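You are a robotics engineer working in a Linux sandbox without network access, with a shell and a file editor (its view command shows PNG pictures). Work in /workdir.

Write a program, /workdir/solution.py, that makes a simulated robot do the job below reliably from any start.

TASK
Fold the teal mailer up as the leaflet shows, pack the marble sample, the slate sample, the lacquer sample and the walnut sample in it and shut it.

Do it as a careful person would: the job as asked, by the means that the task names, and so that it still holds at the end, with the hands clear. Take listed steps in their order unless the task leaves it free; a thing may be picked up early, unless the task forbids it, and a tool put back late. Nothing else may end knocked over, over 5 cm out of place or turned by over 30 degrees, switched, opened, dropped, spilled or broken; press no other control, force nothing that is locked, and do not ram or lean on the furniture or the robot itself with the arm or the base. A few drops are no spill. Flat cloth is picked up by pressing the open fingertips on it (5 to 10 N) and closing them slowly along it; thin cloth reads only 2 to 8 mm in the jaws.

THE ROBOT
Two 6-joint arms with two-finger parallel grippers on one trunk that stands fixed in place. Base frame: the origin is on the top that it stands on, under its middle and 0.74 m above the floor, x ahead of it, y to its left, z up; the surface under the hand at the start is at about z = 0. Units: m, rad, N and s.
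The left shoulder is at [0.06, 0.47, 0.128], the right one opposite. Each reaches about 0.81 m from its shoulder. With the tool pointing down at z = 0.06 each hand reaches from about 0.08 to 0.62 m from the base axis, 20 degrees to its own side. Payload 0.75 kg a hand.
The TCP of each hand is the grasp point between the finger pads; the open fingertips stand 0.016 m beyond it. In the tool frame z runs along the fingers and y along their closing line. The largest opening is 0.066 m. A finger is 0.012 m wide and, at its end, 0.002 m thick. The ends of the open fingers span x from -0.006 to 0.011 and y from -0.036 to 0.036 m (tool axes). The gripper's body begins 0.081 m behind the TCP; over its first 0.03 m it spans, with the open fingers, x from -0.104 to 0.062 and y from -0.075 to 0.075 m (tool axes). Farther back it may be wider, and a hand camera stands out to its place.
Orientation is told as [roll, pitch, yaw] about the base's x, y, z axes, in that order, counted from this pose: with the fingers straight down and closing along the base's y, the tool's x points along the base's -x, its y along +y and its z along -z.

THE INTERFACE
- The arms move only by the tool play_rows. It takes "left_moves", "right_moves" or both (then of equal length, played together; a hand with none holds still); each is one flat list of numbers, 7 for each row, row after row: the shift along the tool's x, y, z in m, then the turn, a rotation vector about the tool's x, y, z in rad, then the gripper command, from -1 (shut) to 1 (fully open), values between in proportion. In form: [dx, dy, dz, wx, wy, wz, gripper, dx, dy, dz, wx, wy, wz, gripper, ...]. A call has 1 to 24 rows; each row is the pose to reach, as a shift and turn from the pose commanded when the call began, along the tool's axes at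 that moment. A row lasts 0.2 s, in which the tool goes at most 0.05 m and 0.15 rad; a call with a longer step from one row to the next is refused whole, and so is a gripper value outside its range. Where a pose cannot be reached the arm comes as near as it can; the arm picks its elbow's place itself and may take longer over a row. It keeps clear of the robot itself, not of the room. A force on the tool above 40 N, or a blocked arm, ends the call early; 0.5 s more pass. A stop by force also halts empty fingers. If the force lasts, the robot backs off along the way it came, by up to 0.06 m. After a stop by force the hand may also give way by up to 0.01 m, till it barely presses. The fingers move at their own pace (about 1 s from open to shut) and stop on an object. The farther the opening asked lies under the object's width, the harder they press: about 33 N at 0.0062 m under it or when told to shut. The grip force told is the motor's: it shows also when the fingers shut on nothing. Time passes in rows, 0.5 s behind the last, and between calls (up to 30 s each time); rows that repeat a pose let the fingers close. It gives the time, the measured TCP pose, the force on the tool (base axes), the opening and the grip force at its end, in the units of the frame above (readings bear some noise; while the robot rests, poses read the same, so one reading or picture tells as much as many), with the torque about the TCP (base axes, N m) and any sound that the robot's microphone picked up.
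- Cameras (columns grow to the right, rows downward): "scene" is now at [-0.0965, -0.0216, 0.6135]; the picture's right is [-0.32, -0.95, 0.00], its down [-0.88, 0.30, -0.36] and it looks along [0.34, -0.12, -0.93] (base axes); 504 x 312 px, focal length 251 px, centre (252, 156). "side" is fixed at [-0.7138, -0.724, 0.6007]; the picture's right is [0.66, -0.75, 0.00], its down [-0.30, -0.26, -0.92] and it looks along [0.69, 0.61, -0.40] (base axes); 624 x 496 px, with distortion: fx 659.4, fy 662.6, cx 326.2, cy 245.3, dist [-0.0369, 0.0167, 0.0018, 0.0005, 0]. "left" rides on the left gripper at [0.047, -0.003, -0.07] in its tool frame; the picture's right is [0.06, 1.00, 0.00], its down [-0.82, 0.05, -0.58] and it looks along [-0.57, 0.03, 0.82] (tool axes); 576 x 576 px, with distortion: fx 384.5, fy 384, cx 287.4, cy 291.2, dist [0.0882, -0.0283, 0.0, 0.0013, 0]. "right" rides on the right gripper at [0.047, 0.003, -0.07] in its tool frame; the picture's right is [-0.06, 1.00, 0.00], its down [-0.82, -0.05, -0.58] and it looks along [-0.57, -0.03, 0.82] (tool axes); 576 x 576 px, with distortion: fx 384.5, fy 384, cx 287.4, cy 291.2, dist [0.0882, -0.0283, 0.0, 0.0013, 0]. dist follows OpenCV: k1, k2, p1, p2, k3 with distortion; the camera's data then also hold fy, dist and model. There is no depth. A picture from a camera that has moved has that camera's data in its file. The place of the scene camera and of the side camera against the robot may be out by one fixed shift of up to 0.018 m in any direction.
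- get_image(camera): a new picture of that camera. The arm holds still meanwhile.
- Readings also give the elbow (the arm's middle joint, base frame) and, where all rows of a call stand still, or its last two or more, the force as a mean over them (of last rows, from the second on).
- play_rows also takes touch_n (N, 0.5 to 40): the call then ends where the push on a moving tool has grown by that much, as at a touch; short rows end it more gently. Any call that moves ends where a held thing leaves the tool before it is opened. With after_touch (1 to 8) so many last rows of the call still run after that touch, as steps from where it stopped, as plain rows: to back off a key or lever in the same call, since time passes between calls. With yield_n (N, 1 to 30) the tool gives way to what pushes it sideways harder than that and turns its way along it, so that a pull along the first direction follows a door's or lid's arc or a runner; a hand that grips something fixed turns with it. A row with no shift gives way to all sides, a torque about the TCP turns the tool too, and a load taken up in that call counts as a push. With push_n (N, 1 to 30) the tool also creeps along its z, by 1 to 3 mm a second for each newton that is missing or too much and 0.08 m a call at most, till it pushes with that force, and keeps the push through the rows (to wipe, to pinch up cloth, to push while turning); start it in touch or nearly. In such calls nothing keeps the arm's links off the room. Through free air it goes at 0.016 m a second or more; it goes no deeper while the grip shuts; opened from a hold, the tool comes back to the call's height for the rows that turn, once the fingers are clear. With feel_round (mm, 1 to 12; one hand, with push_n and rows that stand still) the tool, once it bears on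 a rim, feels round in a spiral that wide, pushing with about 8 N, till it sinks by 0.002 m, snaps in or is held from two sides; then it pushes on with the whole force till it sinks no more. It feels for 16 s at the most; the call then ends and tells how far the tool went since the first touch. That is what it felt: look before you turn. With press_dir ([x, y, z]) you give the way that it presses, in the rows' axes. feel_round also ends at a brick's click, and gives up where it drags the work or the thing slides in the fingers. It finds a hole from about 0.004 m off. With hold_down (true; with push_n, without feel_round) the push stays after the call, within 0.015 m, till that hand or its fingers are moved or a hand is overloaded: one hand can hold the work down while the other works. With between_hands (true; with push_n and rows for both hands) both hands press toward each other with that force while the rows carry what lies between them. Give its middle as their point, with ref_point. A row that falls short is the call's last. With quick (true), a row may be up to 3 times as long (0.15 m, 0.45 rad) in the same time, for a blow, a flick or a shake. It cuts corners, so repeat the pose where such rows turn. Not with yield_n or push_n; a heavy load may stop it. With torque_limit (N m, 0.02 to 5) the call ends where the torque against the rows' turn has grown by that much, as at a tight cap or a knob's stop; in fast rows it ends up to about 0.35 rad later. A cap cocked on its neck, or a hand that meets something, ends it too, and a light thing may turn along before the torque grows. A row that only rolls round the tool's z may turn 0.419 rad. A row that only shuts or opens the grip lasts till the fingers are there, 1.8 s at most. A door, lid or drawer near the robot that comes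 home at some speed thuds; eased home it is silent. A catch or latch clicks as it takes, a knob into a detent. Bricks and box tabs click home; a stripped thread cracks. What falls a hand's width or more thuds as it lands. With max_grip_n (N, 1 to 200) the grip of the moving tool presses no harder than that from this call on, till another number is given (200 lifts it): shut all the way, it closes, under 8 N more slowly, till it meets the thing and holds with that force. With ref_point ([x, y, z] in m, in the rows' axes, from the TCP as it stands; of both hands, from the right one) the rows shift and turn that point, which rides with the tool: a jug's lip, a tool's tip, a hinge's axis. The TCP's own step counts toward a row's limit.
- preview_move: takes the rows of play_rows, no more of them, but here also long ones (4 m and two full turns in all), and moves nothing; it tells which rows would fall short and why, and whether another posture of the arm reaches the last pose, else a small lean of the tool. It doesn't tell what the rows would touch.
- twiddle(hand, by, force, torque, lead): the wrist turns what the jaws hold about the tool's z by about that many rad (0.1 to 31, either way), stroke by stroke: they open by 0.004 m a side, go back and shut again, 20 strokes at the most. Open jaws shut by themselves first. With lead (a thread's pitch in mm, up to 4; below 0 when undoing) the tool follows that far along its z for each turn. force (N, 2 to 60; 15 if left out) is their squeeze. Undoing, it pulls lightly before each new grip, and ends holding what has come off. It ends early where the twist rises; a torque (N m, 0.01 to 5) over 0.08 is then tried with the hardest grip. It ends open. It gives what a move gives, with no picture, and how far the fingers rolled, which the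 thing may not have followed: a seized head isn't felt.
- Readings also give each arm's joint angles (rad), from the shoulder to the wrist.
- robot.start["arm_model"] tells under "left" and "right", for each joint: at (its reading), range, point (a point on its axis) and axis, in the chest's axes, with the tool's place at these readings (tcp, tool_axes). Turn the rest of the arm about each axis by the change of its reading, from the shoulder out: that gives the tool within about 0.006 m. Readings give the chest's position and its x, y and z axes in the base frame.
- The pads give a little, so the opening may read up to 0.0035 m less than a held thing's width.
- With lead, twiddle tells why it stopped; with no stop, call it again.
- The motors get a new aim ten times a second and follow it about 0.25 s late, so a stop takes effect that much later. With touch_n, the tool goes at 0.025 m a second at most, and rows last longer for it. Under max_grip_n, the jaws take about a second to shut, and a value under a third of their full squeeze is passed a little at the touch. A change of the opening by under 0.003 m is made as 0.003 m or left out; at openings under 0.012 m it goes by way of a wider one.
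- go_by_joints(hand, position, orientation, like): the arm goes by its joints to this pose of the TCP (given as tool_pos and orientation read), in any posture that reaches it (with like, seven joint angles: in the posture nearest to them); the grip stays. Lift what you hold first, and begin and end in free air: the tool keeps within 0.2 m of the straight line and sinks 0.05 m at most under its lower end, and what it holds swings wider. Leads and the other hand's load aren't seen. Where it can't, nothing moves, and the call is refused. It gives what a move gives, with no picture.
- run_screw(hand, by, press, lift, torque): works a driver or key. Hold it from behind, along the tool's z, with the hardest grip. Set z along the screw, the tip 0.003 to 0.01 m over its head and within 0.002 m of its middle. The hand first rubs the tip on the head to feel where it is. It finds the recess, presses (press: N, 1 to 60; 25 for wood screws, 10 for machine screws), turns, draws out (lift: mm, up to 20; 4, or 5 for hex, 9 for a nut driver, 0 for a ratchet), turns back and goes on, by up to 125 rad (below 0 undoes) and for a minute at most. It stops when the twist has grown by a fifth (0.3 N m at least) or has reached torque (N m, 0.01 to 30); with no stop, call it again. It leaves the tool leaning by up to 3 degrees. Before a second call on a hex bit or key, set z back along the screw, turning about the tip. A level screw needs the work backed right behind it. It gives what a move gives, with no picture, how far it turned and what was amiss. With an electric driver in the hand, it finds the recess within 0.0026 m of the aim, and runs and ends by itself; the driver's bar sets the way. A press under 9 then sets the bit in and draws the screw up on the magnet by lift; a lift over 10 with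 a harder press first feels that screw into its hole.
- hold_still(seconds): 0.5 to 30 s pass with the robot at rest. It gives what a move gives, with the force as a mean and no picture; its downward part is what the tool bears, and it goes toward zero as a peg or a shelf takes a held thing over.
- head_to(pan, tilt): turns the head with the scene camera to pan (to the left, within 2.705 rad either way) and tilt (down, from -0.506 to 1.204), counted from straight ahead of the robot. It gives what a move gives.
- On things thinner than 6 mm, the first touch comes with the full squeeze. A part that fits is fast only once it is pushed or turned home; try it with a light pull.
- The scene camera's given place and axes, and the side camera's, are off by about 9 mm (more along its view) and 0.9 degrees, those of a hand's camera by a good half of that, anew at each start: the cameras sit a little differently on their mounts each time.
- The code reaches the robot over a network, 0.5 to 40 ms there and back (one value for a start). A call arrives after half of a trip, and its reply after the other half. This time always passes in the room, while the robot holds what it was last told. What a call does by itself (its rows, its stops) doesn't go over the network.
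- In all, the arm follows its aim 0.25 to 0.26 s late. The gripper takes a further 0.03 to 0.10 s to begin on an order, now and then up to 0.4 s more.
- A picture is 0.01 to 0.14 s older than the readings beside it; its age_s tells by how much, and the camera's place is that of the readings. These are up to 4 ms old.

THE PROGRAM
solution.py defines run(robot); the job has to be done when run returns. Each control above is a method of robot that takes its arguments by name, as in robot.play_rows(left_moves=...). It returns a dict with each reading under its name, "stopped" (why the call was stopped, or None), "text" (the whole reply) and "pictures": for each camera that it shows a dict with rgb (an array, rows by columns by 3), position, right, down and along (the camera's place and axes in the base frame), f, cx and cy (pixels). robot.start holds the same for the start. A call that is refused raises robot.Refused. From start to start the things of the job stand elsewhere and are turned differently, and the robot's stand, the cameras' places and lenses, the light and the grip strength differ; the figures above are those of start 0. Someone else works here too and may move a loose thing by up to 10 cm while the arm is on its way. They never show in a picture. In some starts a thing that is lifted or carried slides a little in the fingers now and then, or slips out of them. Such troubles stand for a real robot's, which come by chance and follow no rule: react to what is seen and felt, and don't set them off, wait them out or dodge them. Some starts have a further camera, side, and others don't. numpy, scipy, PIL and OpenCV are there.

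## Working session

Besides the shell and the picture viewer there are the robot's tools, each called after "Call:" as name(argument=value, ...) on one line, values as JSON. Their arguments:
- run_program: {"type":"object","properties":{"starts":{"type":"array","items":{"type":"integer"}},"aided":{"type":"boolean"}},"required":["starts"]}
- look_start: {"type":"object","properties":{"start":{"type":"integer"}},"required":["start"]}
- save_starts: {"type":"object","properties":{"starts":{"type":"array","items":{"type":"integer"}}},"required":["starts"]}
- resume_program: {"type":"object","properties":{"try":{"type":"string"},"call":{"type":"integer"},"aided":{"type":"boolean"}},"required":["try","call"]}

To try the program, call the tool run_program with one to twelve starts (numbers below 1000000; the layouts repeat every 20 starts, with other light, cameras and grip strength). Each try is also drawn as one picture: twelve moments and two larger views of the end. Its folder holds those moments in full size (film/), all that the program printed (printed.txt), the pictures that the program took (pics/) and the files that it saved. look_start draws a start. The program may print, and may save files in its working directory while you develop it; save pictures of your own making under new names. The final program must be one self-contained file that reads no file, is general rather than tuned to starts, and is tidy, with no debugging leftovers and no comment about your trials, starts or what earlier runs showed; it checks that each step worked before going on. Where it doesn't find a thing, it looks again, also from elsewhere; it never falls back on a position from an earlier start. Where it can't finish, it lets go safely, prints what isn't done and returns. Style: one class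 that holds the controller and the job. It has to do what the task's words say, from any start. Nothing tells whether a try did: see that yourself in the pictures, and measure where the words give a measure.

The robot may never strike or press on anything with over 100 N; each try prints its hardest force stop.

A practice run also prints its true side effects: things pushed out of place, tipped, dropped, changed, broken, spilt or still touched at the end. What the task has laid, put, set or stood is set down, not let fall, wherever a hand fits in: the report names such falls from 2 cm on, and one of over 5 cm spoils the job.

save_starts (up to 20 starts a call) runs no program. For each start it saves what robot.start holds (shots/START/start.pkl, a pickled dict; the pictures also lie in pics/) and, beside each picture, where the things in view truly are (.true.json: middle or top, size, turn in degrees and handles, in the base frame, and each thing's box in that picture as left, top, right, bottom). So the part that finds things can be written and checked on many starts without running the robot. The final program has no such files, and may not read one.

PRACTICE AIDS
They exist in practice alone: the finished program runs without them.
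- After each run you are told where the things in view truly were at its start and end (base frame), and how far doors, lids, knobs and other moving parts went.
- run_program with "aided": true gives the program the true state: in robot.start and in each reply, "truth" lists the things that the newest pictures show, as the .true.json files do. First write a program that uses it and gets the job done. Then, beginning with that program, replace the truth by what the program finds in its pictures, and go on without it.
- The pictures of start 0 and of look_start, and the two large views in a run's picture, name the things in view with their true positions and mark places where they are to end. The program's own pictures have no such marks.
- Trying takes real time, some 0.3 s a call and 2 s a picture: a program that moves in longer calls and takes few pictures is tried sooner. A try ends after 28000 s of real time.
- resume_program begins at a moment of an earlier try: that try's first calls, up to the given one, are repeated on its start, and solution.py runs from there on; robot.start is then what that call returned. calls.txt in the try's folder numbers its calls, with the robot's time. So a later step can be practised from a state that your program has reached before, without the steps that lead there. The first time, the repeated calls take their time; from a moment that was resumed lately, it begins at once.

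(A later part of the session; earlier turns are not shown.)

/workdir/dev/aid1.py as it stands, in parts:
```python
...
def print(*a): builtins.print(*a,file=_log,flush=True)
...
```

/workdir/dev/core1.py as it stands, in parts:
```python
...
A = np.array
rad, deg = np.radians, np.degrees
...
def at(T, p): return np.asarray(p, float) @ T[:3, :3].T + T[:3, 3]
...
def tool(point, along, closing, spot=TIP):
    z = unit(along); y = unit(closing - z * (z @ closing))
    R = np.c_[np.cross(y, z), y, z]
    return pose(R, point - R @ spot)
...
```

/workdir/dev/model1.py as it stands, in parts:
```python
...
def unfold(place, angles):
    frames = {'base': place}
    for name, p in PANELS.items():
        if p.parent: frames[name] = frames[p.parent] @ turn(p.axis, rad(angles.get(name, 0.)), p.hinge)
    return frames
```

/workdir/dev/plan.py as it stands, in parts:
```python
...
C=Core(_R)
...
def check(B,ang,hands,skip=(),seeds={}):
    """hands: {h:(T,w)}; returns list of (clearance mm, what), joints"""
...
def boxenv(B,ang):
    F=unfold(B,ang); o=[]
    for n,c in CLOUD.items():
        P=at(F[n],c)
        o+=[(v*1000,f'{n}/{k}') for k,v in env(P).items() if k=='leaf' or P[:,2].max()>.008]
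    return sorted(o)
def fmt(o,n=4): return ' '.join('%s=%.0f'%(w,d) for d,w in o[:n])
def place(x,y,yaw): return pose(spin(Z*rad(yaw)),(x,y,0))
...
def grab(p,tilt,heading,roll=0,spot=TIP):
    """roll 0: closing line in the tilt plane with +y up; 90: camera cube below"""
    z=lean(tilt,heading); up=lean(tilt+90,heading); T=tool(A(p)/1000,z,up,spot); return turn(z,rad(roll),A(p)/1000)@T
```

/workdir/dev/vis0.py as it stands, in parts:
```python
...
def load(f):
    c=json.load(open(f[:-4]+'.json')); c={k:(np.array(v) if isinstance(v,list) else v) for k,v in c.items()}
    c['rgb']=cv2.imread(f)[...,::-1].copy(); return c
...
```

```bash
cd /workdir/dev; cat plan.py fake.py
```

```text
import pickle,numpy as np,cv2
from scipy.spatial import ConvexHull
exec(open('/workdir/dev/core1.py').read()+open('/workdir/dev/model1.py').read())
np.set_printoptions(precision=2,suppress=True,linewidth=200)
class _R: start=pickle.load(open('/workdir/shots/0/start.pkl','rb'))
C=Core(_R)
def box(x,y,z): return A([[a,b,c] for a in x for b in y for c in z])
def hand_parts(w):
    P={}
    for k,n in((1,'f+'),(-1,'f-')):
        P[n]=np.r_[box((-.001,.011),(k*w/2,k*(w/2+.002)),(.016,)),box((-.026,.030),(k*(w/2+.002),k*(w/2+.024)),(-.046,)),box((-.02,.02),(k*(w/2+.003),k*(w/2+.022)),(-.069,))]
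    P['rail']=box((-.02,.02),(-.075,.075),(-.092,-.069))
    P['cube']=box((.02,.06),(-.011,.011),(-.085,-.06))
    P['body']=box((-.035,.035),(-.035,.035),(-.225,-.089))
    P['d405']=np.r_[box((-.125,-.06),(-.03,.03),(-.145,-.1)),box((-.104,),(-.03,.03),(-.083,)),box((-.03,),(-.02,.02),(-.13,-.11))]
    return P
_H={}
def hulls(w):
    w=round(w,3)
    if w not in _H:
        _H[w]={}
        for n,p in hand_parts(w).items():
            h=ConvexHull(p); e=np.unique(h.equations.round(5),axis=0)
            E={tuple(sorted((s[i],s[j]))) for s in h.simplices for i,j in((0,1),(1,2),(0,2))}
            pts=np.concatenate([np.linspace(p[a],p[b],2+int(np.linalg.norm(p[a]-p[b])/.02)) for a,b in E])
            _H[w][n]=(e,pts,p,h.simplices)
    return _H[w]
def cloud(outline):
    o=(outline*1000).astype(np.float32); g=np.mgrid[o[:,0].min():o[:,0].max():7,o[:,1].min():o[:,1].max():7].reshape(2,-1).T
    g=A([p for p in g if cv2.pointPolygonTest(o,(float(p[0]),float(p[1])),False)>0]).reshape(-1,2)
    e=np.concatenate([np.linspace(a,b,2+int(np.linalg.norm(a-b)/4)) for a,b in zip(o,np.roll(o,1,0))])
    g=np.r_[g,e]/1000; return np.c_[g,np.full(len(g),.0015)]
CLOUD={n:cloud(p.outline) for n,p in PANELS.items()}
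def segd(P,a,b):
    t=np.clip((P-a)@(b-a)/((b-a)@(b-a)),0,1); return np.linalg.norm(P-a-t[:,None]*(b-a),axis=1)
def env(P):
    d={'mast':segd(P,A([0,0,0.]),A([-.10,0,.6])).min()-.03,'foot':np.maximum(np.hypot(P[:,0],P[:,1])-.05,P[:,2]-.06).min(),
       'leaf':np.maximum(np.maximum((.39+.35*P[:,2]-P[:,0])*.94,P[:,2]-.27),np.maximum(P[:,1]-.46,-.2-P[:,1])).min()}
    for y in(.47,-.47):
        r=np.hypot(P[:,0]-.06,P[:,1]-y); d['base%d'%np.sign(y)]=np.minimum(np.maximum(r-.11,P[:,2]-.03),np.maximum(r-.075,P[:,2]-.16)).min()
    return d
def check(B,ang,hands,skip=(),seeds={}):
    """hands: {h:(T,w)}; returns list of (clearance mm, what), joints"""
    F=unfold(B,ang); out=[]; W={}; Q={}
    cl={n:at(F[n],c) for n,c in CLOUD.items()}
    for h,(T,w) in hands.items():
        H=hulls(w); Ti=inv(T); loc={n:at(Ti,c) for n,c in cl.items()}
        seed=seeds.get(h)
        if seed is None:
            sh=C.arm[h].point[0]; best=None
            az=np.arctan2(*(at(T,-.2*Z)-sh)[1::-1])*C.arm[h].axis[0][2]
            for r in(-2,0,2):
                q,e=C.ik(h,T,A([az,.2,1.9,0,1.,r])); k=e*1e3+abs(q[3])+(q[4]<0)*.5
                if best is None or k<best[0]: best=k,q
            seed=best[1]
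        q,e=C.ik(h,T,seed); Q[h]=q
        if e>.001: out.append((-e*1000,h[0]+':ik'))
        lim=np.minimum(q-C.arm[h].range[:,0],C.arm[h].range[:,1]-q); out.append((lim.min()*100,h[0]+':lim%d'%lim.argmin()))
        out.append(((.606-np.linalg.norm(at(T,-.2*Z)-C.arm[h].point[1]))*1000,h[0]+':reach'))
        W[h]=np.concatenate([at(T,v[1]) for v in H.values()])
        for pn,(e,pts,_,_) in H.items():
            P=at(T,pts)
            if pn[0]=='f': P=P[pts[:,2]<.002]
            out.append((P[:,2].min()*1000,f'{h[0]}:{pn}/table'))
            for n,L in loc.items():
                if pn[0]=='f':
                    if (h,n) in skip or n=='base': continue
                    L=L[np.linalg.norm(L-TIP,axis=1)>.008]
                out.append((((L@e[:,:3].T+e[:,3]).max(1).min()-.0015)*1000,f'{h[0]}:{pn}/{n}'))
        out+=[(v*1000,f'{h[0]}/{n}') for n,v in env(W[h]).items()]
        a=C.arm[h]; T2=np.eye(4)
        for i in range(2): T2=T2@turn(a.axis[i],q[i]-a.zero[i],a.point[i])
        el=at(T2,a.point[2]); wr=at(T,-.2*Z); W[h+'arm']=(el,wr); arm=np.linspace(el,wr,12)
        out+=[(v*1000-35,f'{h[0]}arm/{n}') for n,v in env(arm).items() if n!='base%d'%SIDE[h]]
        out+=[(segd(c,el,wr).min()*1000-35,f'{h[0]}arm/{n}') for n,c in cl.items() if n in('lid','tuck flap') or 'wing' in n]
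        out.append((segd(W[h],a.point[1],el).min()*1000-35,h[0]+'/upper'))
    if len(hands)==2:
        for h,o in(HANDS,HANDS[::-1]):
            L=at(inv(hands[h][0]),W[o])
            out+=[((L@e[:,:3].T+e[:,3]).max(1).min()*1000-15,f'{h[0]}:{pn}/hand') for pn,(e,*_) in hulls(hands[h][1]).items()]
            out.append((segd(W[o],*W[h+'arm']).min()*1000-50,h[0]+'arm/hand'))
    return sorted(out),Q
def boxenv(B,ang):
    F=unfold(B,ang); o=[]
    for n,c in CLOUD.items():
        P=at(F[n],c)
        o+=[(v*1000,f'{n}/{k}') for k,v in env(P).items() if k=='leaf' or P[:,2].max()>.008]
    return sorted(o)
def fmt(o,n=4): return ' '.join('%s=%.0f'%(w,d) for d,w in o[:n])
def place(x,y,yaw): return pose(spin(Z*rad(yaw)),(x,y,0))
def draw(B,ang,hands,views=((200,35),(270,10),(180,89))):
    F=unfold(B,ang); polys=[]
    for n,p in PANELS.items(): polys.append((at(F[n],np.c_[p.outline,0*p.outline[:,0]+.0015]),(150,150,20)))
    for h,(T,w) in hands.items():
        for pn,(e,pts,p,S) in hulls(w).items(): polys+=[(at(T,p[s]),(70,70,200) if h=='left' else (70,160,70)) for s in S]
    ims=[]
    for az,el in views:
        d=-A([np.cos(rad(el))*np.cos(rad(az)),np.cos(rad(el))*np.sin(rad(az)),np.sin(rad(el))]); r=unit(np.cross(d,Z)); dn=np.cross(d,r); c=B[:3,3]+Z*.08
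        im=np.full((330,400,3),255,np.uint8)
        for P,col in sorted(polys,key=lambda x:-(x[0].mean(0)@d)+(x[0][:,2].max()<.004)*-1):
            n=np.cross(P[1]-P[0],P[2]-P[0]); k=.6+.4*abs(n@unit([.3,.5,.8]))/(np.linalg.norm(n)+1e-12)
            px=(np.c_[(P-c)@r,(P-c)@dn]*620+[200,165]).astype(np.int32); cv2.fillPoly(im,[px],[int(v*k) for v in col])
            if len(P)>3: cv2.polylines(im,[px],True,(0,0,0))
        ims.append(im)
    return np.hstack(ims)
def grab(p,tilt,heading,roll=0,spot=TIP):
    """roll 0: closing line in the tilt plane with +y up; 90: camera cube below"""
    z=lean(tilt,heading); up=lean(tilt+90,heading); T=tool(A(p)/1000,z,up,spot); return turn(z,rad(roll),A(p)/1000)@T
import pickle,numpy as np,sys,os
from scipy.spatial.transform import Rotation
os.makedirs('/tmp/fk',exist_ok=True); src=open('/workdir/solution.py').read(); os.chdir('/tmp/fk')
M={}; exec(compile(src,'solution.py','exec'),M)
class Fake:
    class Refused(Exception): pass
    def __init__(s):
        d=pickle.load(open('/workdir/runs/013_start0/data.pkl','rb')); s.start=d['start']; s.truth=list({t['name']:t for x in d['D'] for t in x['truth']}.values())
        s.c=M['Core'](s); s.st=dict(s.start); s.st['text']='time_s: 0'; s.T={h:s.c.read(h) for h in M['HANDS']}; s.q={h:s.c.joints(h) for h in M['HANDS']}
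    def head_to(s,**k): return dict(s.st)
    def hold_still(s,seconds): s.st['time_s']+=seconds; return dict(s.st)
    def get_image(s,camera): return dict(truth=s.truth)
    def play_rows(s,**k):
        for h in M['HANDS']:
            if h+'_moves' not in k: continue
            T0=s.T[h]; rows=np.reshape(k[h+'_moves'],(-1,7))
            for r in rows:
                s.T[h]=T0@M['pose'](M['spin'](r[3:6]),r[:3]); s.q[h],e=s.c.ik(h,s.T[h],s.q[h])
            T=s.T[h]; s.st[h+'_tool_pos']=list(T[:3,3]); s.st[h+'_orientation']=Rotation.from_matrix(T[:3,:3]@np.diag([-1.,1,-1])).as_euler('xyz')
            s.st[h+'_joint angles']=np.insert(s.q[h],2,0)
        s.st['time_s']+=.5+.2*len(rows)
        return dict(s.st)
M['run'](Fake()); print(open('log.txt').read())
```

View /workdir/start0/pics/000_scene.png

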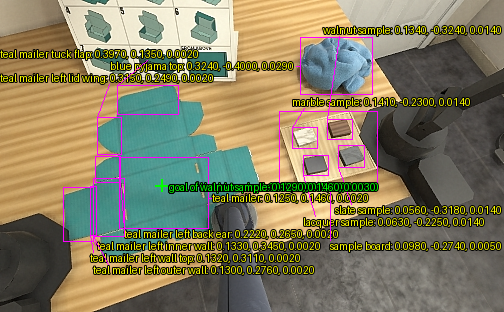

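View /workdir/start0/pics/000_side.png

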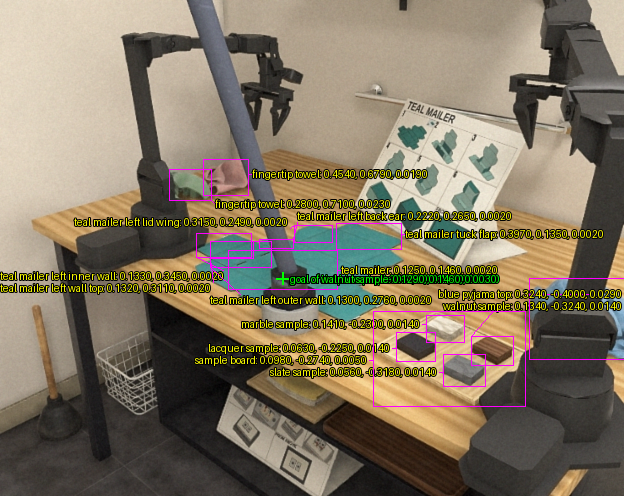

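```bash
cd /workdir; ls runs pics; ls runs/021_start0 runs/021_start0/film; cat runs/021_start0/log.txt | cut -c1-220 | head -60; python3 -c "
import json
d=json.load(open('shots/0/pics/000_scene.true.json'))
for t in (d if isinstance(d,list) else d['things']): print({k:v for k,v in t.items() if k!='box'})
" | cut -c1-330
```

```text
pics:
hand3.png
lay.png
trk.png

runs:
002_start0
003_start0
004_start0
005_start0
006_start0
007_start0
008_start0
009_start0
010_start0
011_start0
012_start0
013_start0
013_start9
014_start0
015_start0
016_start0
016_start9
017_start0
018_start0
019_start0
020_start0
021_start0
runs/021_start0:
calls.txt
film
film.png
log.txt
pics
printed.txt
solution.py
state_gripped.pkl
state_lifted.pkl

runs/021_start0/film:
00_0s.png
01_14s.png
02_26s.png
03_38s.png
04_48s.png
05_68s.png
06_108s.png
07_178s.png
08_213s.png
09_258s.png
10_328s.png
11_365s.png
TR start t 1.6 [0.125, 0.146, 0.002] -2.4 tilt 0 {}
touch r tip [-0.4 19.6  4.4] err [-0.4 -0.3  2.4] [ 0.  -0.2  0.3] F [-1.4, -6.1, 13.0] w 0.0 q [1.32 0.75 1.36 0.95 0.54 2.15]
press r tip [-0.4 19.7  4.2] err [-0.4 -0.2 -0. ] [-0.2 -0.6  0.3] F [-0.8, 0.8, 11.3] w 0.0 q [1.32 0.75 1.36 0.94 0.54 2.15]
dragged r tip [ 5.4 76.9  3.6] err [ 7.6  1.6 -0.8] [ 0.1 -0.7 -0.4] F [1.2, -14.8, 16.4] w 0.0 q [1.34 0.94 0.98 0.74 0.65 2.42]
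TR dragged t 14.3 [0.133, 0.204, 0.001] -3.4 tilt 0 {}
TR held t 15.2 [0.133, 0.204, 0.002] -3.4 tilt 0 {}
touch l tip [-141.9   34.8    0.3] err [-2.4  0.1  0.7] [-0.   0.5 -0.2] F [-1.0, 3.8, 21.2] w 0.0 q [ 2.4   0.4   2.2  -0.61  1.37  1.16]
press l tip [-141.9   34.8    0.4] err [-2.4  0.1  0. ] [-0.   0.3 -0.2] F [1.1, 2.9, 13.3] w 0.0 q [ 2.4   0.4   2.2  -0.61  1.37  1.16]
slid l tip [-125.5   37.5    0.5] err [-1.9  2.6 -0. ] [ 0.  -0.2  0.3] F [-17.0, 1.6, 6.8] w 0.0 q [ 2.37  0.38  2.25 -0.64  1.34  1.16]
lift l tip [-116.1   37.3   26.6] err [ 0.6  2.3 -2.4] [ 0.1 -0.6 -0.3] F [-14.5, -0.6, -3.6] w 0.0 q [ 2.35  0.28  2.26 -0.64  1.4   1.1 ]
TR lift t 30.3 [0.136, 0.203, 0.002] -3.6 tilt 0 {'fwa': 24.8}
TR off t 31.2 [0.136, 0.203, 0.002] -3.5 tilt 0 {'fwa': 5.7}
MARK lifted call 30 t 32.3
under l tip [-97.2  39.    9.4] err [-5.5 -0.4  0.9] [-0.5  0.6 -0.6] F [-11.0, -0.1, 8.1] w 0.0198 q [ 2.29  0.3   2.35 -0.71  1.29  1.14]
TR under t 37.7 [0.136, 0.203, 0.002] -3.5 tilt 0 {'fwa': 13.0}
 l tip [-79.   38.9  29.9] err [-2.2 -0.8 -2.1] [-0.5 -0.2 -0.7] F [-6.2, -4.2, -7.0] w 0.021 q [ 2.14  0.04  2.41 -0.65  1.19  0.91]
TR up t 39.0 [0.136, 0.202, 0.002] -3.5 tilt 0 {'fwa': 45.4}
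grip l tip [-83.6  39.4  25.4] err [-0.  -0.8 -0.5] [-0.1  0.3 -0.3] F [0.2, 3.4, 0.2] w 0.0018 q [ 2.16  0.07  2.41 -0.64  1.18  0.94]
TR gripped t 43.9 [0.138, 0.2, 0.003] -4.6 tilt 1 {'fwa': 45.8, 'bwa': 1.0}
MARK gripped call 45 t 45.0
 l tip [-54.8  44.   33.6] err [ 3.7  2.5 -0.3] [ 0.1 -1.1 -0.4] F [-2.2, 8.2, 13.6] w 0.0018 q [ 1.31 -0.18  2.42  0.23  0.96 -0.47]
TR at 100 dwell 0 t 48.0 [0.142, 0.206, 0.002] -4.4 tilt 0 {'fwa': 98.6}
TR    released t 52.3 [0.142, 0.205, 0.002] -3.3 tilt 0 {'fwa': 48.7}
 l tip [-54.2  35.4  38.3] err [ 6.2 -2.3  4.5] [-0.5 -1.4  0.1] F [-0.1, 7.0, 23.2] w 0.0018 q [ 1.31 -0.18  2.42  0.23  0.96 -0.47]
TR at 100 dwell 10 t 68.1 [0.144, 0.204, 0.002] -3.3 tilt 0 {'fwa': 98.6}
TR    released t 72.5 [0.144, 0.204, 0.002] -3.2 tilt 0 {'fwa': 57.1}
 l tip [-57.6  36.2  37.3] err [ 5.  -2.3  3.5] [-0.7 -0.9  0.2] F [-0.4, 2.2, 19.2] w 0.0018 q [ 1.31 -0.18  2.42  0.23  0.96 -0.47]
TR at 100 dwell 30 t 108.0 [0.143, 0.204, 0.002] -3.7 tilt 0 {'fwa': 99.1}
TR    released t 112.0 [0.142, 0.204, 0.002] -3.6 tilt 0 {'fwa': 57.7}
 l tip [-57.4  36.8  35.8] err [ 4.1 -1.7  1.9] [-0.3 -0.8  0.3] F [-0.9, 1.9, 13.1] w 0.0018 q [ 1.31 -0.18  2.42  0.23  0.96 -0.47]
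TR at 100 dwell 90 t 208.8 [0.142, 0.202, 0.002] -3.2 tilt 0 {'fwa': 99.2}
TR    released t 212.7 [0.14, 0.204, 0.002] -2.9 tilt 0 {'fwa': 57.7}
 l tip [-35.5  38.3  23.2] err [ 1.9 -0.8  3. ] [ 0.1 -1.  -0.4] F [-6.1, 4.6, 20.5] w 0.0021 q [ 0.83  0.34  2.19  0.64  1.43 -1.19]
TR at 145 dwell 0 t 217.8 [0.141, 0.203, 0.002] -3.3 tilt 0 {'fwa': 140.3, 'lfe': -4.3, 'rfe': -4.3}
TR    released t 221.8 [0.141, 0.203, 0.002] -2.9 tilt 0 {'fwa': 72.0, 'lfe': -1.0, 'rfe': -1.0}
 l tip [-35.5  38.8  20.3] err [ 3.3 -1.2  0.1] [ 0.  -0.9 -0.3] F [-4.0, 0.6, 12.8] w 0.0018 q [ 0.83  0.34  2.19  0.64  1.43 -1.19]
TR at 145 dwell 30 t 257.6 [0.14, 0.202, 0.002] -4.0 tilt 0 {'fwa': 144.9, 'lfe': -19.8, 'rfe': -19.8}
TR    released t 261.5 [0.138, 0.205, 0.002] -2.1 tilt 0 {'fwa': 86.5, 'lfe': -8.3, 'rfe': -8.3}
 l tip [-31.7  38.6  19.8] err [ 3.6 -0.1 -0.3] [ 0.2 -1.1 -0.3] F [-3.4, 0.8, 11.4] w 0.0018 q [ 0.83  0.34  2.19  0.64  1.43 -1.19]
TR at 145 dwell 90 t 358.3 [0.142, 0.202, 0.002] -3.7 tilt 0 {'fwa': 144.5, 'lfe': -19.0, 'rfe': -19.0}
TR    released t 362.4 [0.138, 0.205, 0.002] -2.1 tilt 0 {'fwa': 86.5, 'lfe': -8.3, 'rfe': -8.3}
{'name': 'teal mailer', 'centre': [0.125, 0.146, 0.002], 'size': [0.196, 0.123, 0.003], 'yaw': -92.0, 'tilt': 0, 'foot_top_z': [0.0, 0.003]}
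{'name': 'marble sample', 'centre': [0.141, -0.23, 0.014], 'size': [0.04, 0.05, 0.016], 'yaw': 179.0, 'tilt': 0, 'foot_top_z': [0.006, 0.022]}
{'name': 'teal mailer inside', 'top': [0.129, 0.146, 0.003], 'size': [0.152, 0.096], 'yaw': -92.0}
{'name': 'slate sample', 'centre': [0.056, -0.318, 0.014], 'size': [0.04, 0.05, 0.016], 'yaw': 179.0, 'tilt': 0, 'foot_top_z': [0.006, 0.022]}
{'name': 'lacquer sample', 'centre': [0.063, -0.225, 0.014], 'size': [0.04, 0.05, 0.016], 'yaw': 173.0, 'tilt': 0, 'foot_top_z': [0.006, 0.022]}
{'name': 'walnut sample', 'centre': [0.134, -0.324, 0.014], 'size': [0.04, 0.05, 0.016], 'yaw': 173.0, 'tilt': 0, 'foot_top_z': [0.006, 0.022]}
{'name': 'fingertip towel', 'centre': [0.454, 0.679, 0.019], 'corners': [[0.334, 0.617, 0.003], [0.496, 0.603, 0.018], [0.546, 0.674, 0.003], [0.453, 0.784, 0.016]], 'top_z': 0.056, 'own_corners': [[0.475, 0.755, 0.003], [0.546, 0.674, 0.003], [0.334, 0.617, 0.003], [0.465, 0.736, 0.029]], 'lies_open': 0.33}
{'name': 'teal mailer left lid wing', 'centre': [0.315, 0.249, 0.002], 'handles': [[0.329, 0.271, 0.002]], 'moves': 'turns', 'axis': [1.0, -0.04, 0.0], 'pivot': [0.311, 0.226, 0.002], 'now': 0.0, 'shut_open': [90.0, 0.0]}
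{'name': 'blue pyjama top', 'centre': [0.324, -0.4, 0.029], 'corners': [[0.226, -0.405, 0.006], [0.298, -0.506, 0.002], [0.42, -0.435, 0.002], [0.331, -0.302, 0.036]], 'top_z': 0.091, 'own_corners': [[0.372, -0.42, 0.002], [0.306, -0.414, 0.001], [0.238, -0.42, 0.001], [0.389, -0.362, 0.001]], 'lies_open': 0.2, 'neck': [0.269, -
{'name': 'fingertip towel', 'centre': [0.28, 0.71, 0.023], 'corners': [[0.208, 0.637, 0.01], [0.319, 0.618, 0.007], [0.348, 0.796, 0.008], [0.222, 0.756, 0.007]], 'top_z': 0.056, 'own_corners': [[0.336, 0.695, 0.003], [0.292, 0.608, 0.003], [0.227, 0.621, 0.003], [0.358, 0.745, 0.003]], 'lies_open': 0.27}
{'name': 'teal mailer left back ear', 'centre': [0.222, 0.265, 0.002], 'handles': [[0.219, 0.287, 0.002]], 'moves': 'turns', 'axis': [1.0, -0.04, 0.0], 'pivot': [0.223, 0.237, 0.002], 'now': 0.0, 'shut_open': [90.0, 0.0]}
{'name': 'teal mailer left inner wall', 'centre': [0.133, 0.345, 0.002], 'handles': [[0.134, 0.369, 0.002]], 'moves': 'turns', 'axis': [1.0, -0.04, 0.0], 'pivot': [0.132, 0.314, 0.002], 'now': 0.0, 'shut_open': [90.0, 0.0]}
{'name': 'teal mailer left wall top', 'centre': [0.132, 0.311, 0.002], 'moves': 'turns', 'axis': [1.0, -0.04, 0.0], 'pivot': [0.132, 0.307, 0.002], 'now': 0.0, 'shut_open': [90.0, 0.0]}
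{'name': 'sample board', 'centre': [0.098, -0.274, 0.005], 'size': [0.17, 0.2, 0.009], 'yaw': 176.0, 'tilt': 0, 'foot_top_z': [0.0, 0.009]}
{'name': 'teal mailer left outer wall', 'centre': [0.13, 0.276, 0.002], 'moves': 'turns', 'axis': [1.0, -0.04, 0.0], 'pivot': [0.129, 0.245, 0.002], 'now': 0.0, 'shut_open': [90.0, 0.0]}
{'name': 'teal mailer tuck flap', 'centre': [0.397, 0.135, 0.002], 'handles': [[0.417, 0.134, 0.002]], 'moves': 'turns', 'axis': [-0.04, -1.0, 0.0], 'pivot': [0.369, 0.136, 0.002], 'now': -0.0, 'shut_open': [90.0, 0.0]}
```

```bash
cd /workdir/dev; cat > p1.py <<'E'
from plan import *
import itertools
def eargrip(B,wall,th,e,a,flip,u0=101,v0=118):
    d=1 if wall=='back' else -1
    ang={wall+' wall':th,'right %s ear'%wall:e}
    F=unfold(B,ang)['right %s ear'%wall]
    return F@tool(A([d*u0,-v0,1.5])/1000,A([-d*np.sin(rad(a)),np.cos(rad(a)),0]),Z*flip),ang
for wall in('back','front'):
  for a,flip in itertools.product((20,35,50),(1,-1)):
    print(wall,a,flip); seed=None
    for th,e,x in((0,50,.08),(30,35,.08),(60,20,.14),(90,0,.24),(120,-5,.24),(145,-12,.24)):
        B=place(x if wall=='back' else .27,.2,0)
        T,ang=eargrip(B,wall,th,e,a,flip)
        if wall=='front': ang['back wall']=86
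        o,Q=check(B,ang,{'right':(T,.002)},skip=[('right','right %s ear'%wall)],seeds={'right':seed}); seed=Q['right']
        print('  ',th,e,seed,fmt(o,3))
E
python3 p1.py
```

```text
back 20 1
   0 50 [1.14 0.62 1.53 0.98 0.75 0.35] r:f+/back wall=17 r:f-/back wall=17 r:f-/table=22
   30 35 [ 1.27  0.45  1.84  1.6   0.25 -0.65] r:f+/back wall=17 r:f-/back wall=17 r:f+/right lid wing=27
   60 20 [ 1.22  0.48  1.95  2.61  0.42 -2.2 ] r:cube/right inner wall=17 r:f+/back wall=17 r:f-/back wall=17
   90 0 [ 0.97  0.61  1.78  2.13  0.68 -2.48] r:cube/right inner wall=10 r:cube/table=15 r:f+/back wall=17
   120 -5 [ 1.05  0.58  1.88  2.45  0.63 -3.05] r:ik=-41 r:lim5=0 r:cube/right inner wall=6
   145 -12 [ 1.12  0.58  1.91  2.68  0.59 -3.05] r:ik=-165 r:rail/table=-9 r:rail/right inner wall=-7
back 20 -1
   0 50 [ 1.15  0.6   1.56  0.98  0.73 -2.79] r:f+/back wall=16 r:f-/back wall=16 r:f+/table=22
   30 35 [ 1.3   0.45  1.86  1.65  0.24 -3.05] r:ik=-154 r:lim5=0 r/foot=15
   60 20 [ 1.24  0.48  1.96  2.68  0.4  -3.05] r:ik=-467 r:d405/table=-20 r:lim5=0
   90 0 [ 0.97  0.64  1.81  2.28  0.75 -3.05] r:ik=-545 r:d405/table=-41 r:lim5=0
   120 -5 [ 1.04  0.6   1.88  2.45  0.65 -0.13] r:d405/table=-43 r:rail/right inner wall=4 r:rail/table=8
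   145 -12 [ 1.1   0.59  1.91  2.65  0.61 -0.73] r:d405/table=-17 r:rail/table=-14 r:rail/right inner wall=-9
back 35 1
   0 50 [1.06 0.77 1.32 1.03 1.08 0.3 ] r:rail/table=13 r:d405/table=14 r:f+/back wall=15
   30 35 [ 1.18  0.53  1.66  1.08  0.6  -0.19] r:f+/back wall=15 r:f-/back wall=15 r:f-/right lid wing=20
   60 20 [ 1.17  0.47  1.77  1.38  0.36 -1.02] r:f+/back wall=15 r:f-/back wall=15 r:f+/right lid wing=16
   90 0 [ 1.    0.56  1.66  1.48  0.46 -1.82] r:f+/right lid wing=14 r:f-/right lid wing=14 r:f+/back wall=15
   120 -5 [ 1.14  0.51  1.82  2.51  0.23 -3.05] r:ik=-37 r:lim5=0 r:f+/right lid wing=14
   145 -12 [ 1.25  0.52  1.85  3.05  0.22 -3.05] r:ik=-219 r:rail/right inner wall=-0 r:lim3=0
back 35 -1
   0 50 [ 1.07  0.74  1.36  1.04  1.07 -2.85] r:f+/back wall=15 r:f-/back wall=15 r:rail/table=18
   30 35 [ 1.2   0.51  1.7   1.11  0.58 -3.05] r:ik=-59 r:lim5=0 r:cube/right lid wing=14
   60 20 [ 1.18  0.47  1.8   1.44  0.34 -3.05] r:ik=-233 r:lim5=0 r:cube/right lid wing=7
   90 0 [ 1.    0.56  1.69  1.53  0.45 -3.05] r:ik=-393 r:lim5=0 r:d405/table=1
   120 -5 [ 1.13  0.52  1.84 -0.62 -0.26 -3.05] r:ik=-41 r:d405/table=-5 r:lim5=0
   145 -12 [ 1.22  0.54  1.89  0.19 -0.38 -3.05] r:ik=-273 r:rail/table=-2 r:rail/right inner wall=-1
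back 50 1
   0 50 [1.02 0.98 1.02 1.08 1.41 0.34] r:d405/table=-19 r:rail/table=-2 r/leaf=3
   30 35 [ 1.12  0.66  1.4   0.93  0.97 -0.05] r:f-/right lid wing=4 r:d405/tuck flap=6 r:d405/lid=9
   60 20 [ 1.13  0.55  1.52  0.76  0.68 -0.42] r:f-/right lid wing=-1 r:d405/tuck flap=7 r:f+/right lid wing=8
   90 0 [ 1.05  0.58  1.46  0.64  0.57 -0.98] r:f+/right lid wing=1 r:f-/right lid wing=1 r:rail/right lid wing=8
   120 -5 [ 1.23  0.51  1.67 -0.57  0.19 -0.1 ] r:f+/right lid wing=-2 r:f-/right lid wing=3 r:rail/right lid wing=8
   145 -12 [ 1.36  0.56  1.76 -1.79  0.43  0.83] r:f+/right lid wing=-2 r:rail/right inner wall=5 r:f-/right lid wing=6
back 50 -1
   0 50 [ 1.03  0.94  1.08  1.08  1.39 -2.82] r:rail/table=4 r:cube/right lid wing=11 r:f+/back wall=14
   30 35 [ 1.13  0.64  1.46  0.95  0.95 -3.05] r:ik=-31 r:lim5=0 r:cube/right lid wing=6
   60 20 [ 1.14  0.53  1.57  0.78  0.65 -3.05] r:ik=-107 r:cube/right lid wing=-0 r:lim5=0
   90 0 [ 1.04  0.57  1.5   0.67  0.54 -3.05] r:ik=-222 r:cube/right lid wing=-12 r:lim5=0
   120 -5 [ 1.21  0.5   1.71 -0.63  0.15 -3.05] r:ik=-28 r:cube/right lid wing=-8 r:lim5=0
   145 -12 [ 1.34  0.55  1.79 -1.85  0.42 -2.26] r:cube/right lid wing=-4 r:f-/right lid wing=4 r:rail/right inner wall=5
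front 20 1
   0 50 [ 1.48  0.5   1.75 -1.04  0.34  2.51] r:f+/front wall=16 r:f-/front wall=16 r:f-/table=22
   30 35 [ 1.27  0.45  1.86 -1.4  -0.21  3.05] r:ik=-28 r:lim5=0 r:f+/front wall=16
   60 20 [ 1.15  0.51  1.92 -1.03 -0.57  3.05] r:ik=-43 r:d405/table=-19 r:lim5=0
   90 0 [ 1.17  0.54  1.99 -0.63 -0.68  3.05] r:ik=-91 r:d405/table=-41 r:lim5=0
   120 -5 [ 1.08  0.58  1.92 -0.89 -0.74  3.05] r:ik=-232 r:d405/table=-43 r:lim5=0
   145 -12 [ 1.03  0.62  1.85 -1.07 -0.77  3.05] r:ik=-348 r:d405/table=-17 r:rail/table=-14
front 20 -1
   0 50 [ 1.5   0.51  1.74 -1.06  0.35 -0.6 ] r/mast=-24 r/foot=-14 r:f+/front wall=17
   30 35 [ 1.3   0.45  1.86 -1.43 -0.19  0.1 ] r:f+/front wall=17 r:f-/front wall=17 r:rail/table=29
   60 20 [ 1.17  0.49  1.91 -1.04 -0.54  0.15] r:f+/front wall=17 r:f-/front wall=17 r:cube/right inner wall=17
   90 0 [ 1.17  0.52  1.98 -0.65 -0.65  0.4 ] r:cube/right inner wall=10 r:cube/table=16 r:f+/front wall=17
   120 -5 [ 1.07  0.57  1.89 -0.94 -0.73  1.12] r:cube/right inner wall=6 r:rail/right inner wall=8 r:cube/table=13
   145 -12 [ 1.02  0.62  1.81 -1.12 -0.77  1.7 ] r:rail/table=-9 r:rail/right inner wall=-6 r:f-/right inner wall=11
front 35 1
   0 50 [ 1.59  0.57  1.69 -1.31  0.65  2.84] r/mast=6 rarm/mast=14 r/foot=14
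   30 35 [ 1.4   0.45  1.81 -1.04  0.17  2.92] r:lim5=13 r:f+/front wall=15 r:f-/front wall=15
   60 20 [ 1.25  0.44  1.87 -1.41 -0.2   3.05] r:ik=-133 r:lim5=0 r:f+/front wall=15
   90 0 [ 1.19  0.46  1.89 -1.16 -0.33  3.05] r:ik=-200 r:lim5=0 r:d405/table=1
   120 -5 [ 1.05  0.55  1.76 -1.54 -0.64  3.05] r:ik=-352 r:d405/table=-5 r:lim5=0
   145 -12 [ 0.98  0.66  1.64 -1.64 -0.86  3.05] r:ik=-446 r:rail/right inner wall=-1 r:rail/table=-1
front 35 -1
   0 50 [ 1.61  0.59  1.67 -1.3   0.67 -0.3 ] r/foot=-16 r/mast=-11 rarm/mast=4
   30 35 [ 1.43  0.45  1.8  -1.03  0.19 -0.21] r/mast=12 r:f+/front wall=15 r:f-/front wall=15
   60 20 [ 1.26  0.44  1.84 -1.57 -0.19  0.76] r:f+/front wall=15 r:f-/front wall=15 r:cube/right inner wall=28
   90 0 [ 1.2   0.45  1.86 -1.28 -0.32  1.04] r:f+/front wall=15 r:f-/front wall=15 r:cube/right inner wall=26
   120 -5 [ 1.05  0.56  1.72 -1.6  -0.65  1.74] r:d405/right lid wing=8 r:f+/front wall=15 r:f-/front wall=15
   145 -12 [ 0.97  0.68  1.59 -1.66 -0.87  2.17] r:d405/right lid wing=-7 r:rail/right inner wall=0 r:rail/table=2
front 50 1
   0 50 [ 1.68  0.7   1.55 -1.36  0.97  2.92] rarm/mast=-37 r/mast=-23 r/foot=-6
   30 35 [ 1.52  0.51  1.7  -1.08  0.54  3.02] r:lim5=3 r:f+/front wall=14 r:f-/front wall=14
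   60 20 [ 1.34  0.44  1.73 -0.18  0.29  2.54] r:f+/front wall=14 r:f-/front wall=14 r:f+/right outer wall=29
   90 0 [1.22 0.46 1.7  0.63 0.38 2.27] r:f+/front wall=14 r:f-/front wall=14 r:f+/right outer wall=29
   120 -5 [1.05 0.6  1.53 1.01 0.8  2.24] r:f+/front wall=14 r:f-/front wall=14 r:rail/right back ear=19
   145 -12 [0.95 0.77 1.35 1.15 1.1  2.47] r:rail/right inner wall=4 r:rail/table=9 r:cube/right lid wing=11
front 50 -1
   0 50 [ 1.7   0.73  1.52 -1.35  0.98 -0.22] rarm/mast=-44 r/mast=-29 r:d405/table=-19
   30 35 [ 1.54  0.52  1.67 -1.06  0.56 -0.12] r:f+/front wall=15 r:f-/front wall=15 r:f+/right outer wall=27
   60 20 [ 1.36  0.45  1.69 -0.2   0.32 -0.57] r:f+/front wall=15 r:f-/front wall=15 r:f+/right outer wall=27
   90 0 [ 1.23  0.47  1.66  0.58  0.4  -0.81] r:f+/front wall=15 r:f-/front wall=15 r:f+/right outer wall=28
   120 -5 [ 1.05  0.62  1.48  0.98  0.82 -0.86] r:d405/right lid wing=-0 r:d405/lid=7 r:f+/front wall=15
   145 -12 [ 0.95  0.79  1.29  1.13  1.12 -0.63] r:d405/right lid wing=-13 r:d405/lid=3 r:rail/right inner wall=5
```

```bash
cd /workdir/dev; python3 - <<'E'
from plan import *
print(C.arm['right'].range.T)
E
cat > p2.py <<'E'
from plan import *
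import itertools
def winggrip(B,th,e,a,flip,u0=188,v0=115):
    ang={'back wall':th,'right lid wing':e}
    F=unfold(B,ang)['right lid wing']
    return F@tool(A([u0,-v0,1.5])/1000,A([-np.sin(rad(a)),np.cos(rad(a)),0]),Z*flip),ang
for a,flip,yaw in itertools.product((-20,0,20),(1,-1),(0,)):
    print(a,flip,yaw); seed=None
    for th,e,x in((0,50,.08),(20,40,.08),(45,20,.10),(70,0,.18),(90,-5,.24),(120,-10,.24),(145,-12,.24)):
        B=place(x,.2,yaw*(x-.08)/.16)
        T,ang=winggrip(B,th,e,a,flip)
        o,Q=check(B,ang,{'right':(T,.002)},skip=[('right','right lid wing'),('right','lid')],seeds={'right':seed}); seed=Q['right']
        print('  ',th,e,seed,fmt(o,3))
E
python3 p2.py
```

```text
[[-3.05 -1.82  0.03 -3.05 -1.83 -3.05]
 [ 3.05  1.22  3.11  3.05  2.2   3.05]]
-20 1 0
   0 50 [ 1.26  0.56  1.62 -0.61  0.25  1.93] r:f-/table=26 r:rail/table=32 r:f+/table=32
   20 40 [ 1.37  0.49  1.83 -2.1   0.44  3.05] r:ik=-47 r:lim5=0 r:cube/right back ear=28
   45 20 [ 1.34  0.56  2.   -2.84  1.03  3.05] r:ik=-130 r:lim5=0 r:cube/right back ear=14
   70 0 [ 1.03  0.63  1.99 -3.05  1.25  3.05] r:ik=-178 r:lim3=0 r:body/table=4
   90 -5 [ 0.9   0.66  2.   -3.05  1.38  3.05] r:ik=-237 r:lim3=0 r:cube/right back ear=11
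   120 -10 [ 0.9   0.69  2.13 -3.05  1.6   2.89] r:ik=-297 r:lim3=0 r:cube/right back ear=12
   145 -12 [ 0.93  0.64  2.25 -3.05  1.48  2.43] r:ik=-321 r:lim3=0 r:rail/right inner wall=2
-20 -1 0
   0 50 [ 1.28  0.56  1.63 -0.68  0.25 -1.13] r:f+/table=25 r:rail/table=29 r:d405/right inner wall=31
   20 40 [ 1.39  0.5   1.83 -2.1   0.47  0.16] r:d405/right inner wall=14 r/foot=15 r:d405/right wall top=17
   45 20 [ 1.36  0.59  1.99 -2.82  1.05  0.56] r:d405/table=-22 r:d405/right inner wall=-17 r:d405/right wall top=2
   70 0 [ 1.06  0.76  1.91 -3.05  1.46  0.54] r:ik=-129 r:d405/table=-56 r:d405/right inner wall=-27
   90 -5 [ 0.91  0.8   1.89 -3.05  1.58  0.3 ] r:ik=-220 r:d405/table=-49 r:d405/right inner wall=-17
   120 -10 [ 0.89  0.72  2.1  -3.05  1.61 -0.26] r:ik=-298 r:d405/table=-45 r:d405/right inner wall=-9
   145 -12 [ 0.92  0.66  2.23 -3.05  1.48 -0.71] r:ik=-324 r:d405/table=-29 r:d405/right inner wall=-7
0 1 0
   0 50 [1.11 0.6  1.51 0.67 0.48 0.59] r/leaf=23 r:f-/table=29 r:f+/table=36
   20 40 [ 1.21  0.45  1.76  1.41  0.07 -0.33] r:cube/right lid wing=48 r:cube/right back ear=53 r:rail/table=54
   45 20 [ 1.2   0.43  1.98  2.94  0.6  -2.25] r:lim3=11 r:cube/right back ear=41 r:cube/right lid wing=48
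   70 0 [ 0.98  0.56  1.86  2.41  0.99 -2.34] r:cube/right back ear=38 r:cube/right lid wing=48 r:f+/right back ear=53
   90 -5 [ 0.91  0.59  1.76  2.22  1.02 -2.54] r:cube/right back ear=38 r/leaf=39 r:cube/right lid wing=48
   120 -10 [ 1.02  0.52  1.88  2.23  0.96 -3.05] r:ik=-8 r:lim5=0 r:cube/right back ear=38
   145 -12 [ 1.13  0.52  1.98  2.39  0.88 -3.05] r:ik=-122 r:lim5=0 r:rail/right inner wall=14
0 -1 0
   0 50 [ 1.13  0.59  1.53  0.67  0.46 -2.53] r:f+/table=29 r:f-/table=36 r:rail/table=40
   20 40 [ 1.23  0.44  1.77  1.26  0.05 -3.05] r:ik=-52 r:lim5=0 r:d405/right inner wall=42
   45 20 [ 1.22  0.44  2.   -0.16 -0.62 -2.28] r:d405/right inner wall=10 r:d405/table=14 r:cube/right lid wing=48
   70 0 [ 0.99  0.58  1.87 -0.71 -1.01 -2.37] r:d405/table=-12 r:d405/right inner wall=1 r:d405/right wall top=46
   90 -5 [ 0.91  0.61  1.76 -0.91 -1.04 -2.56] r:d405/table=-2 r:d405/right inner wall=1 r/leaf=36
   120 -10 [ 1.01  0.55  1.87 -0.91 -0.97 -3.05] r:ik=-10 r:d405/table=-4 r:lim5=0
   145 -12 [ 1.11  0.54  1.96 -0.77 -0.89 -3.05] r:ik=-121 r:d405/table=-0 r:lim5=0
20 1 0
   0 50 [0.99 0.76 1.25 0.87 0.94 0.39] r/leaf=-24 r:f-/table=25 r:rail/table=29
   20 40 [1.07 0.53 1.55 0.96 0.58 0.05] r/leaf=35 r:cube/right lid wing=39 r:rail/right lid wing=48
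   45 20 [ 1.09  0.41  1.8   1.77  0.44 -1.19] r:cube/right lid wing=39 r:rail/right lid wing=48 r:f+/back wall=54
   70 0 [ 0.95  0.47  1.72  1.79  0.71 -1.77] r:cube/right lid wing=39 r:rail/right lid wing=48 r:f+/back wall=54
   90 -5 [ 0.94  0.47  1.68  1.72  0.68 -2.06] r:cube/right lid wing=39 r:rail/right lid wing=48 r/leaf=51
   120 -10 [ 1.12  0.37  1.88  2.13  0.46 -2.9 ] r:lim5=15 r:cube/right lid wing=39 r:rail/right lid wing=48
   145 -12 [ 1.29  0.4   2.01  2.94  0.48 -3.05] r:ik=-195 r:lim5=0 r:rail/right inner wall=34
20 -1 0
   0 50 [ 1.    0.73  1.29  0.88  0.92 -2.76] r:f+/table=26 r:lim5=30 r:rail/table=32
   20 40 [ 1.08  0.51  1.59  0.97  0.56 -3.05] r:ik=-9 r:lim5=0 r:cube/right lid wing=39
   45 20 [ 1.1   0.4   1.83  1.82  0.43 -3.05] r:ik=-265 r:lim5=0 r:cube/right lid wing=39
   70 0 [ 0.95  0.48  1.74  1.82  0.72 -3.05] r:ik=-382 r:lim5=0 r:d405/table=33
   90 -5 [ 0.93  0.48  1.69  1.75  0.68 -3.05] r:ik=-436 r:lim5=0 r:cube/right lid wing=39
   120 -10 [1.1  0.38 1.89 2.14 0.48 0.21] r:cube/right lid wing=39 r:d405/right inner wall=40 r:d405/table=41
   145 -12 [ 1.27  0.41  2.01  2.91  0.5  -0.87] r:lim3=14 r:rail/right inner wall=27 r:d405/right inner wall=30
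```

```bash
cd /workdir/dev; cat >> plan.py <<'E'
def on(name,ang,u,v,z=0): return at(unfold(np.eye(4),ang)[name],A([u,v,1.5+z])/1000)*1000
def run(tag,B,steps,skip=(),n=3):
    print(tag); seeds={}
    for label,ang,hands in steps:
        o,Q=check(B,ang,{h:(B@T,w) for h,(T,w) in hands.items()},skip=skip,seeds=seeds); seeds=Q
        print('  ',label,*[h[0]+str(q.round(1)) for h,q in Q.items()],fmt(o,n),'|',fmt(boxenv(B,ang),1))
E
cat > p3.py <<'E'
from plan import *
B=place(.08,.2,0)
def eargrip(th,e,a=35,u0=101,v0=118):
    ang={'back wall':th,'right back ear':e}
    return ang,unfold(np.eye(4),ang)['right back ear']@tool(A([u0,-v0,1.5])/1000,A([-np.sin(rad(a)),np.cos(rad(a)),0]),Z)
hold=(grab((-10,-10,3),45,-15,180),0)
run('lift',B,[(e,{'right back ear':e},{'left':hold,'right':(grab(on('right back ear',{'right back ear':e},90,-153),45,100,0),0)}) for e in(0,30,70)],skip=[('right','right back ear')])
run('grip',B,[((th,e),eargrip(th,e)[0],{'left':hold,'right':(eargrip(th,e)[1],0)}) for th,e in((0,55),(30,40),(60,20),(90,0),(105,-5),(115,-10))],skip=[('right','right back ear')])
hold=(grab((-110,0,3),47,-10,180),0)
for roll in(0,180):
 for hd in(135,150):
  run('push %d %d'%(roll,hd),B,[(th,{'back wall':th},{'left':hold,'right':(grab(on('back wall',{'back wall':th},113,-40,-4),t,hd,roll),0)}) for th,t in((58,70),(70,68),(90,62),(120,50),(146,40))],skip=[('right','back wall')])
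E
python3 p3.py
```

```text
lift
   0 l[ 2.1  0.2  2.4 -0.9  1.  -2.2] r[ 1.2  0.5  1.9  1.4  0.4 -0.3] l:rail/front wall=5 r:f-/table=7 r:rail/table=9 | tuck flap/leaf=8
   30 l[ 2.1  0.2  2.4 -0.9  1.  -2.2] r[ 1.2  0.4  1.9  1.2  0.4 -0. ] l:rail/front wall=5 l:f+/table=9 l:rail/table=10 | tuck flap/leaf=8
   70 l[ 2.1  0.2  2.4 -0.9  1.  -2.2] r[1.2 0.4 1.7 1.  0.4 0.3] l:rail/front wall=5 l:f+/table=9 l:rail/table=10 | tuck flap/leaf=8
grip
   (0, 55) l[ 2.1  0.2  2.4 -0.9  1.  -2.2] r[1.1 0.8 1.2 0.9 1.1 0.4] l:rail/front wall=5 l:f+/table=9 l:rail/table=10 | tuck flap/leaf=8
   (30, 40) l[ 2.1  0.2  2.4 -0.9  1.  -2.2] r[1.2 0.5 1.6 0.9 0.6 0.1] l:rail/front wall=5 l:f+/table=9 l:rail/table=10 | left back ear/base1=35
   (60, 20) l[ 2.1  0.2  2.4 -0.9  1.  -2.2] r[ 1.3  0.4  1.9  1.6  0.2 -1.1] l:rail/front wall=5 l:f+/table=9 l:rail/table=10 | left back ear/base1=34
   (90, 0) l[ 2.1  0.2  2.4 -0.9  1.  -2.2] r[ 1.4  0.4  1.9  2.3  0.2 -2.4] l:rail/front wall=5 l:f+/table=9 l:rail/table=10 | left back ear/base1=33
   (105, -5) l[ 2.1  0.2  2.4 -0.9  1.  -2.2] r[ 1.4  0.4  2.   2.9  0.2 -3.1] r:ik=-43 r:lim5=0 l:rail/front wall=5 | left back ear/base1=27
   (115, -10) l[ 2.1  0.2  2.4 -0.9  1.  -2.2] r[ 1.5  0.4  2.   3.1  0.2 -3.1] r:ik=-105 r:lim3=0 r/foot=3 | left back ear/base1=23
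push 0 135
   58 l[ 2.4  0.4  2.1 -0.7  1.3 -2.1] r[ 1.1  1.   1.   1.4  1.2 -0.3] r:rail/lid=-12 r:rail/right lid wing=-12 r:f+/right lid wing=-4 | left back ear/base1=34
   70 l[ 2.4  0.4  2.1 -0.7  1.3 -2.1] r[ 1.1  0.9  1.1  1.3  1.1 -0.3] r:rail/lid=-5 r:rail/right lid wing=-5 r:cube/right lid wing=-1 | left back ear/base1=34
   90 l[ 2.4  0.4  2.1 -0.7  1.3 -2.1] r[ 1.1  0.9  1.1  1.2  1.1 -0.2] l:f+/front wall=1 r:f+/lid=1 l:f-/front wall=2 | left back ear/base1=33
   120 l[ 2.4  0.4  2.1 -0.7  1.3 -2.1] r[1.2 0.8 1.1 0.9 1.  0. ] l:f+/front wall=1 l:f-/front wall=2 r:f+/lid=3 | left back ear/base1=22
   146 l[ 2.4  0.4  2.1 -0.7  1.3 -2.1] r[1.3 0.9 1.  0.7 1.  0.2] l:rail/tuck flap=-0 l:f+/front wall=1 l:f-/front wall=2 | left back ear/base1=16
push 0 150
   58 l[ 2.4  0.4  2.1 -0.7  1.3 -2.1] r[ 1.1  1.2  0.4  1.2  1.5 -0.1] r:ik=-61 r:rail/lid=-9 r:rail/right lid wing=-5 | left back ear/base1=34
   70 l[ 2.4  0.4  2.1 -0.7  1.3 -2.1] r[ 1.1  1.2  0.4  1.2  1.5 -0.1] r:ik=-25 r:lim1=0 l:f+/front wall=1 | left back ear/base1=34
   90 l[ 2.4  0.4  2.1 -0.7  1.3 -2.1] r[ 1.1  1.2  0.6  1.1  1.4 -0.1] l:f+/front wall=1 l:f-/front wall=2 r:f+/lid=3 | left back ear/base1=33
   120 l[ 2.4  0.4  2.1 -0.7  1.3 -2.1] r[1.2 1.1 0.6 0.9 1.4 0. ] l:f+/front wall=1 l:f-/front wall=2 r:f+/lid=4 | left back ear/base1=22
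   146 l[ 2.4  0.4  2.1 -0.7  1.3 -2.1] r[1.3 1.  0.6 0.7 1.3 0.1] l:rail/tuck flap=-0 l:f+/front wall=1 l:f-/front wall=2 | left back ear/base1=16
push 180 135
   58 l[ 2.4  0.4  2.1 -0.7  1.3 -2.1] r[1.1 0.9 1.1 1.4 1.2 2.8] r:rail/right lid wing=-13 r:rail/lid=-12 r:f-/right lid wing=-6 | left back ear/base1=34
   70 l[ 2.4  0.4  2.1 -0.7  1.3 -2.1] r[1.1 0.9 1.1 1.3 1.1 2.8] r:rail/right lid wing=-8 r:rail/lid=-5 r:f-/lid=-2 | left back ear/base1=34
   90 l[ 2.4  0.4  2.1 -0.7  1.3 -2.1] r[1.2 0.9 1.2 1.2 1.1 2.9] l:f+/front wall=1 r:f-/lid=1 l:f-/front wall=2 | left back ear/base1=33
   120 l[ 2.4  0.4  2.1 -0.7  1.3 -2.1] r[1.2 0.8 1.1 1.  1.  3.1] r:ik=-16 r:lim5=0 l:f+/front wall=1 | left back ear/base1=22
   146 l[ 2.4  0.4  2.1 -0.7  1.3 -2.1] r[1.3 0.8 1.1 0.7 1.  3.1] r:ik=-60 l:rail/tuck flap=-0 r:lim5=0 | left back ear/base1=16
push 180 150
   58 l[ 2.4  0.4  2.1 -0.7  1.3 -2.1] r[1.1 1.2 0.5 1.2 1.5 3. ] r:rail/lid=-12 r:rail/right lid wing=-12 r:f-/lid=-1 | left back ear/base1=34
   70 l[ 2.4  0.4  2.1 -0.7  1.3 -2.1] r[1.1 1.2 0.6 1.2 1.5 3. ] r:rail/right lid wing=-2 r:rail/lid=-1 l:f+/front wall=1 | left back ear/base1=34
   90 l[ 2.4  0.4  2.1 -0.7  1.3 -2.1] r[1.1 1.1 0.7 1.1 1.4 3. ] l:f+/front wall=1 l:f-/front wall=2 r:f-/lid=3 | left back ear/base1=33
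   120 l[ 2.4  0.4  2.1 -0.7  1.3 -2.1] r[1.2 1.  0.8 0.9 1.3 3.1] r:ik=-10 r:lim5=0 l:f+/front wall=1 | left back ear/base1=22
   146 l[ 2.4  0.4  2.1 -0.7  1.3 -2.1] r[1.3 1.  0.8 0.7 1.3 3.1] r:ik=-34 l:rail/tuck flap=-0 r:lim5=0 | left back ear/base1=16
```

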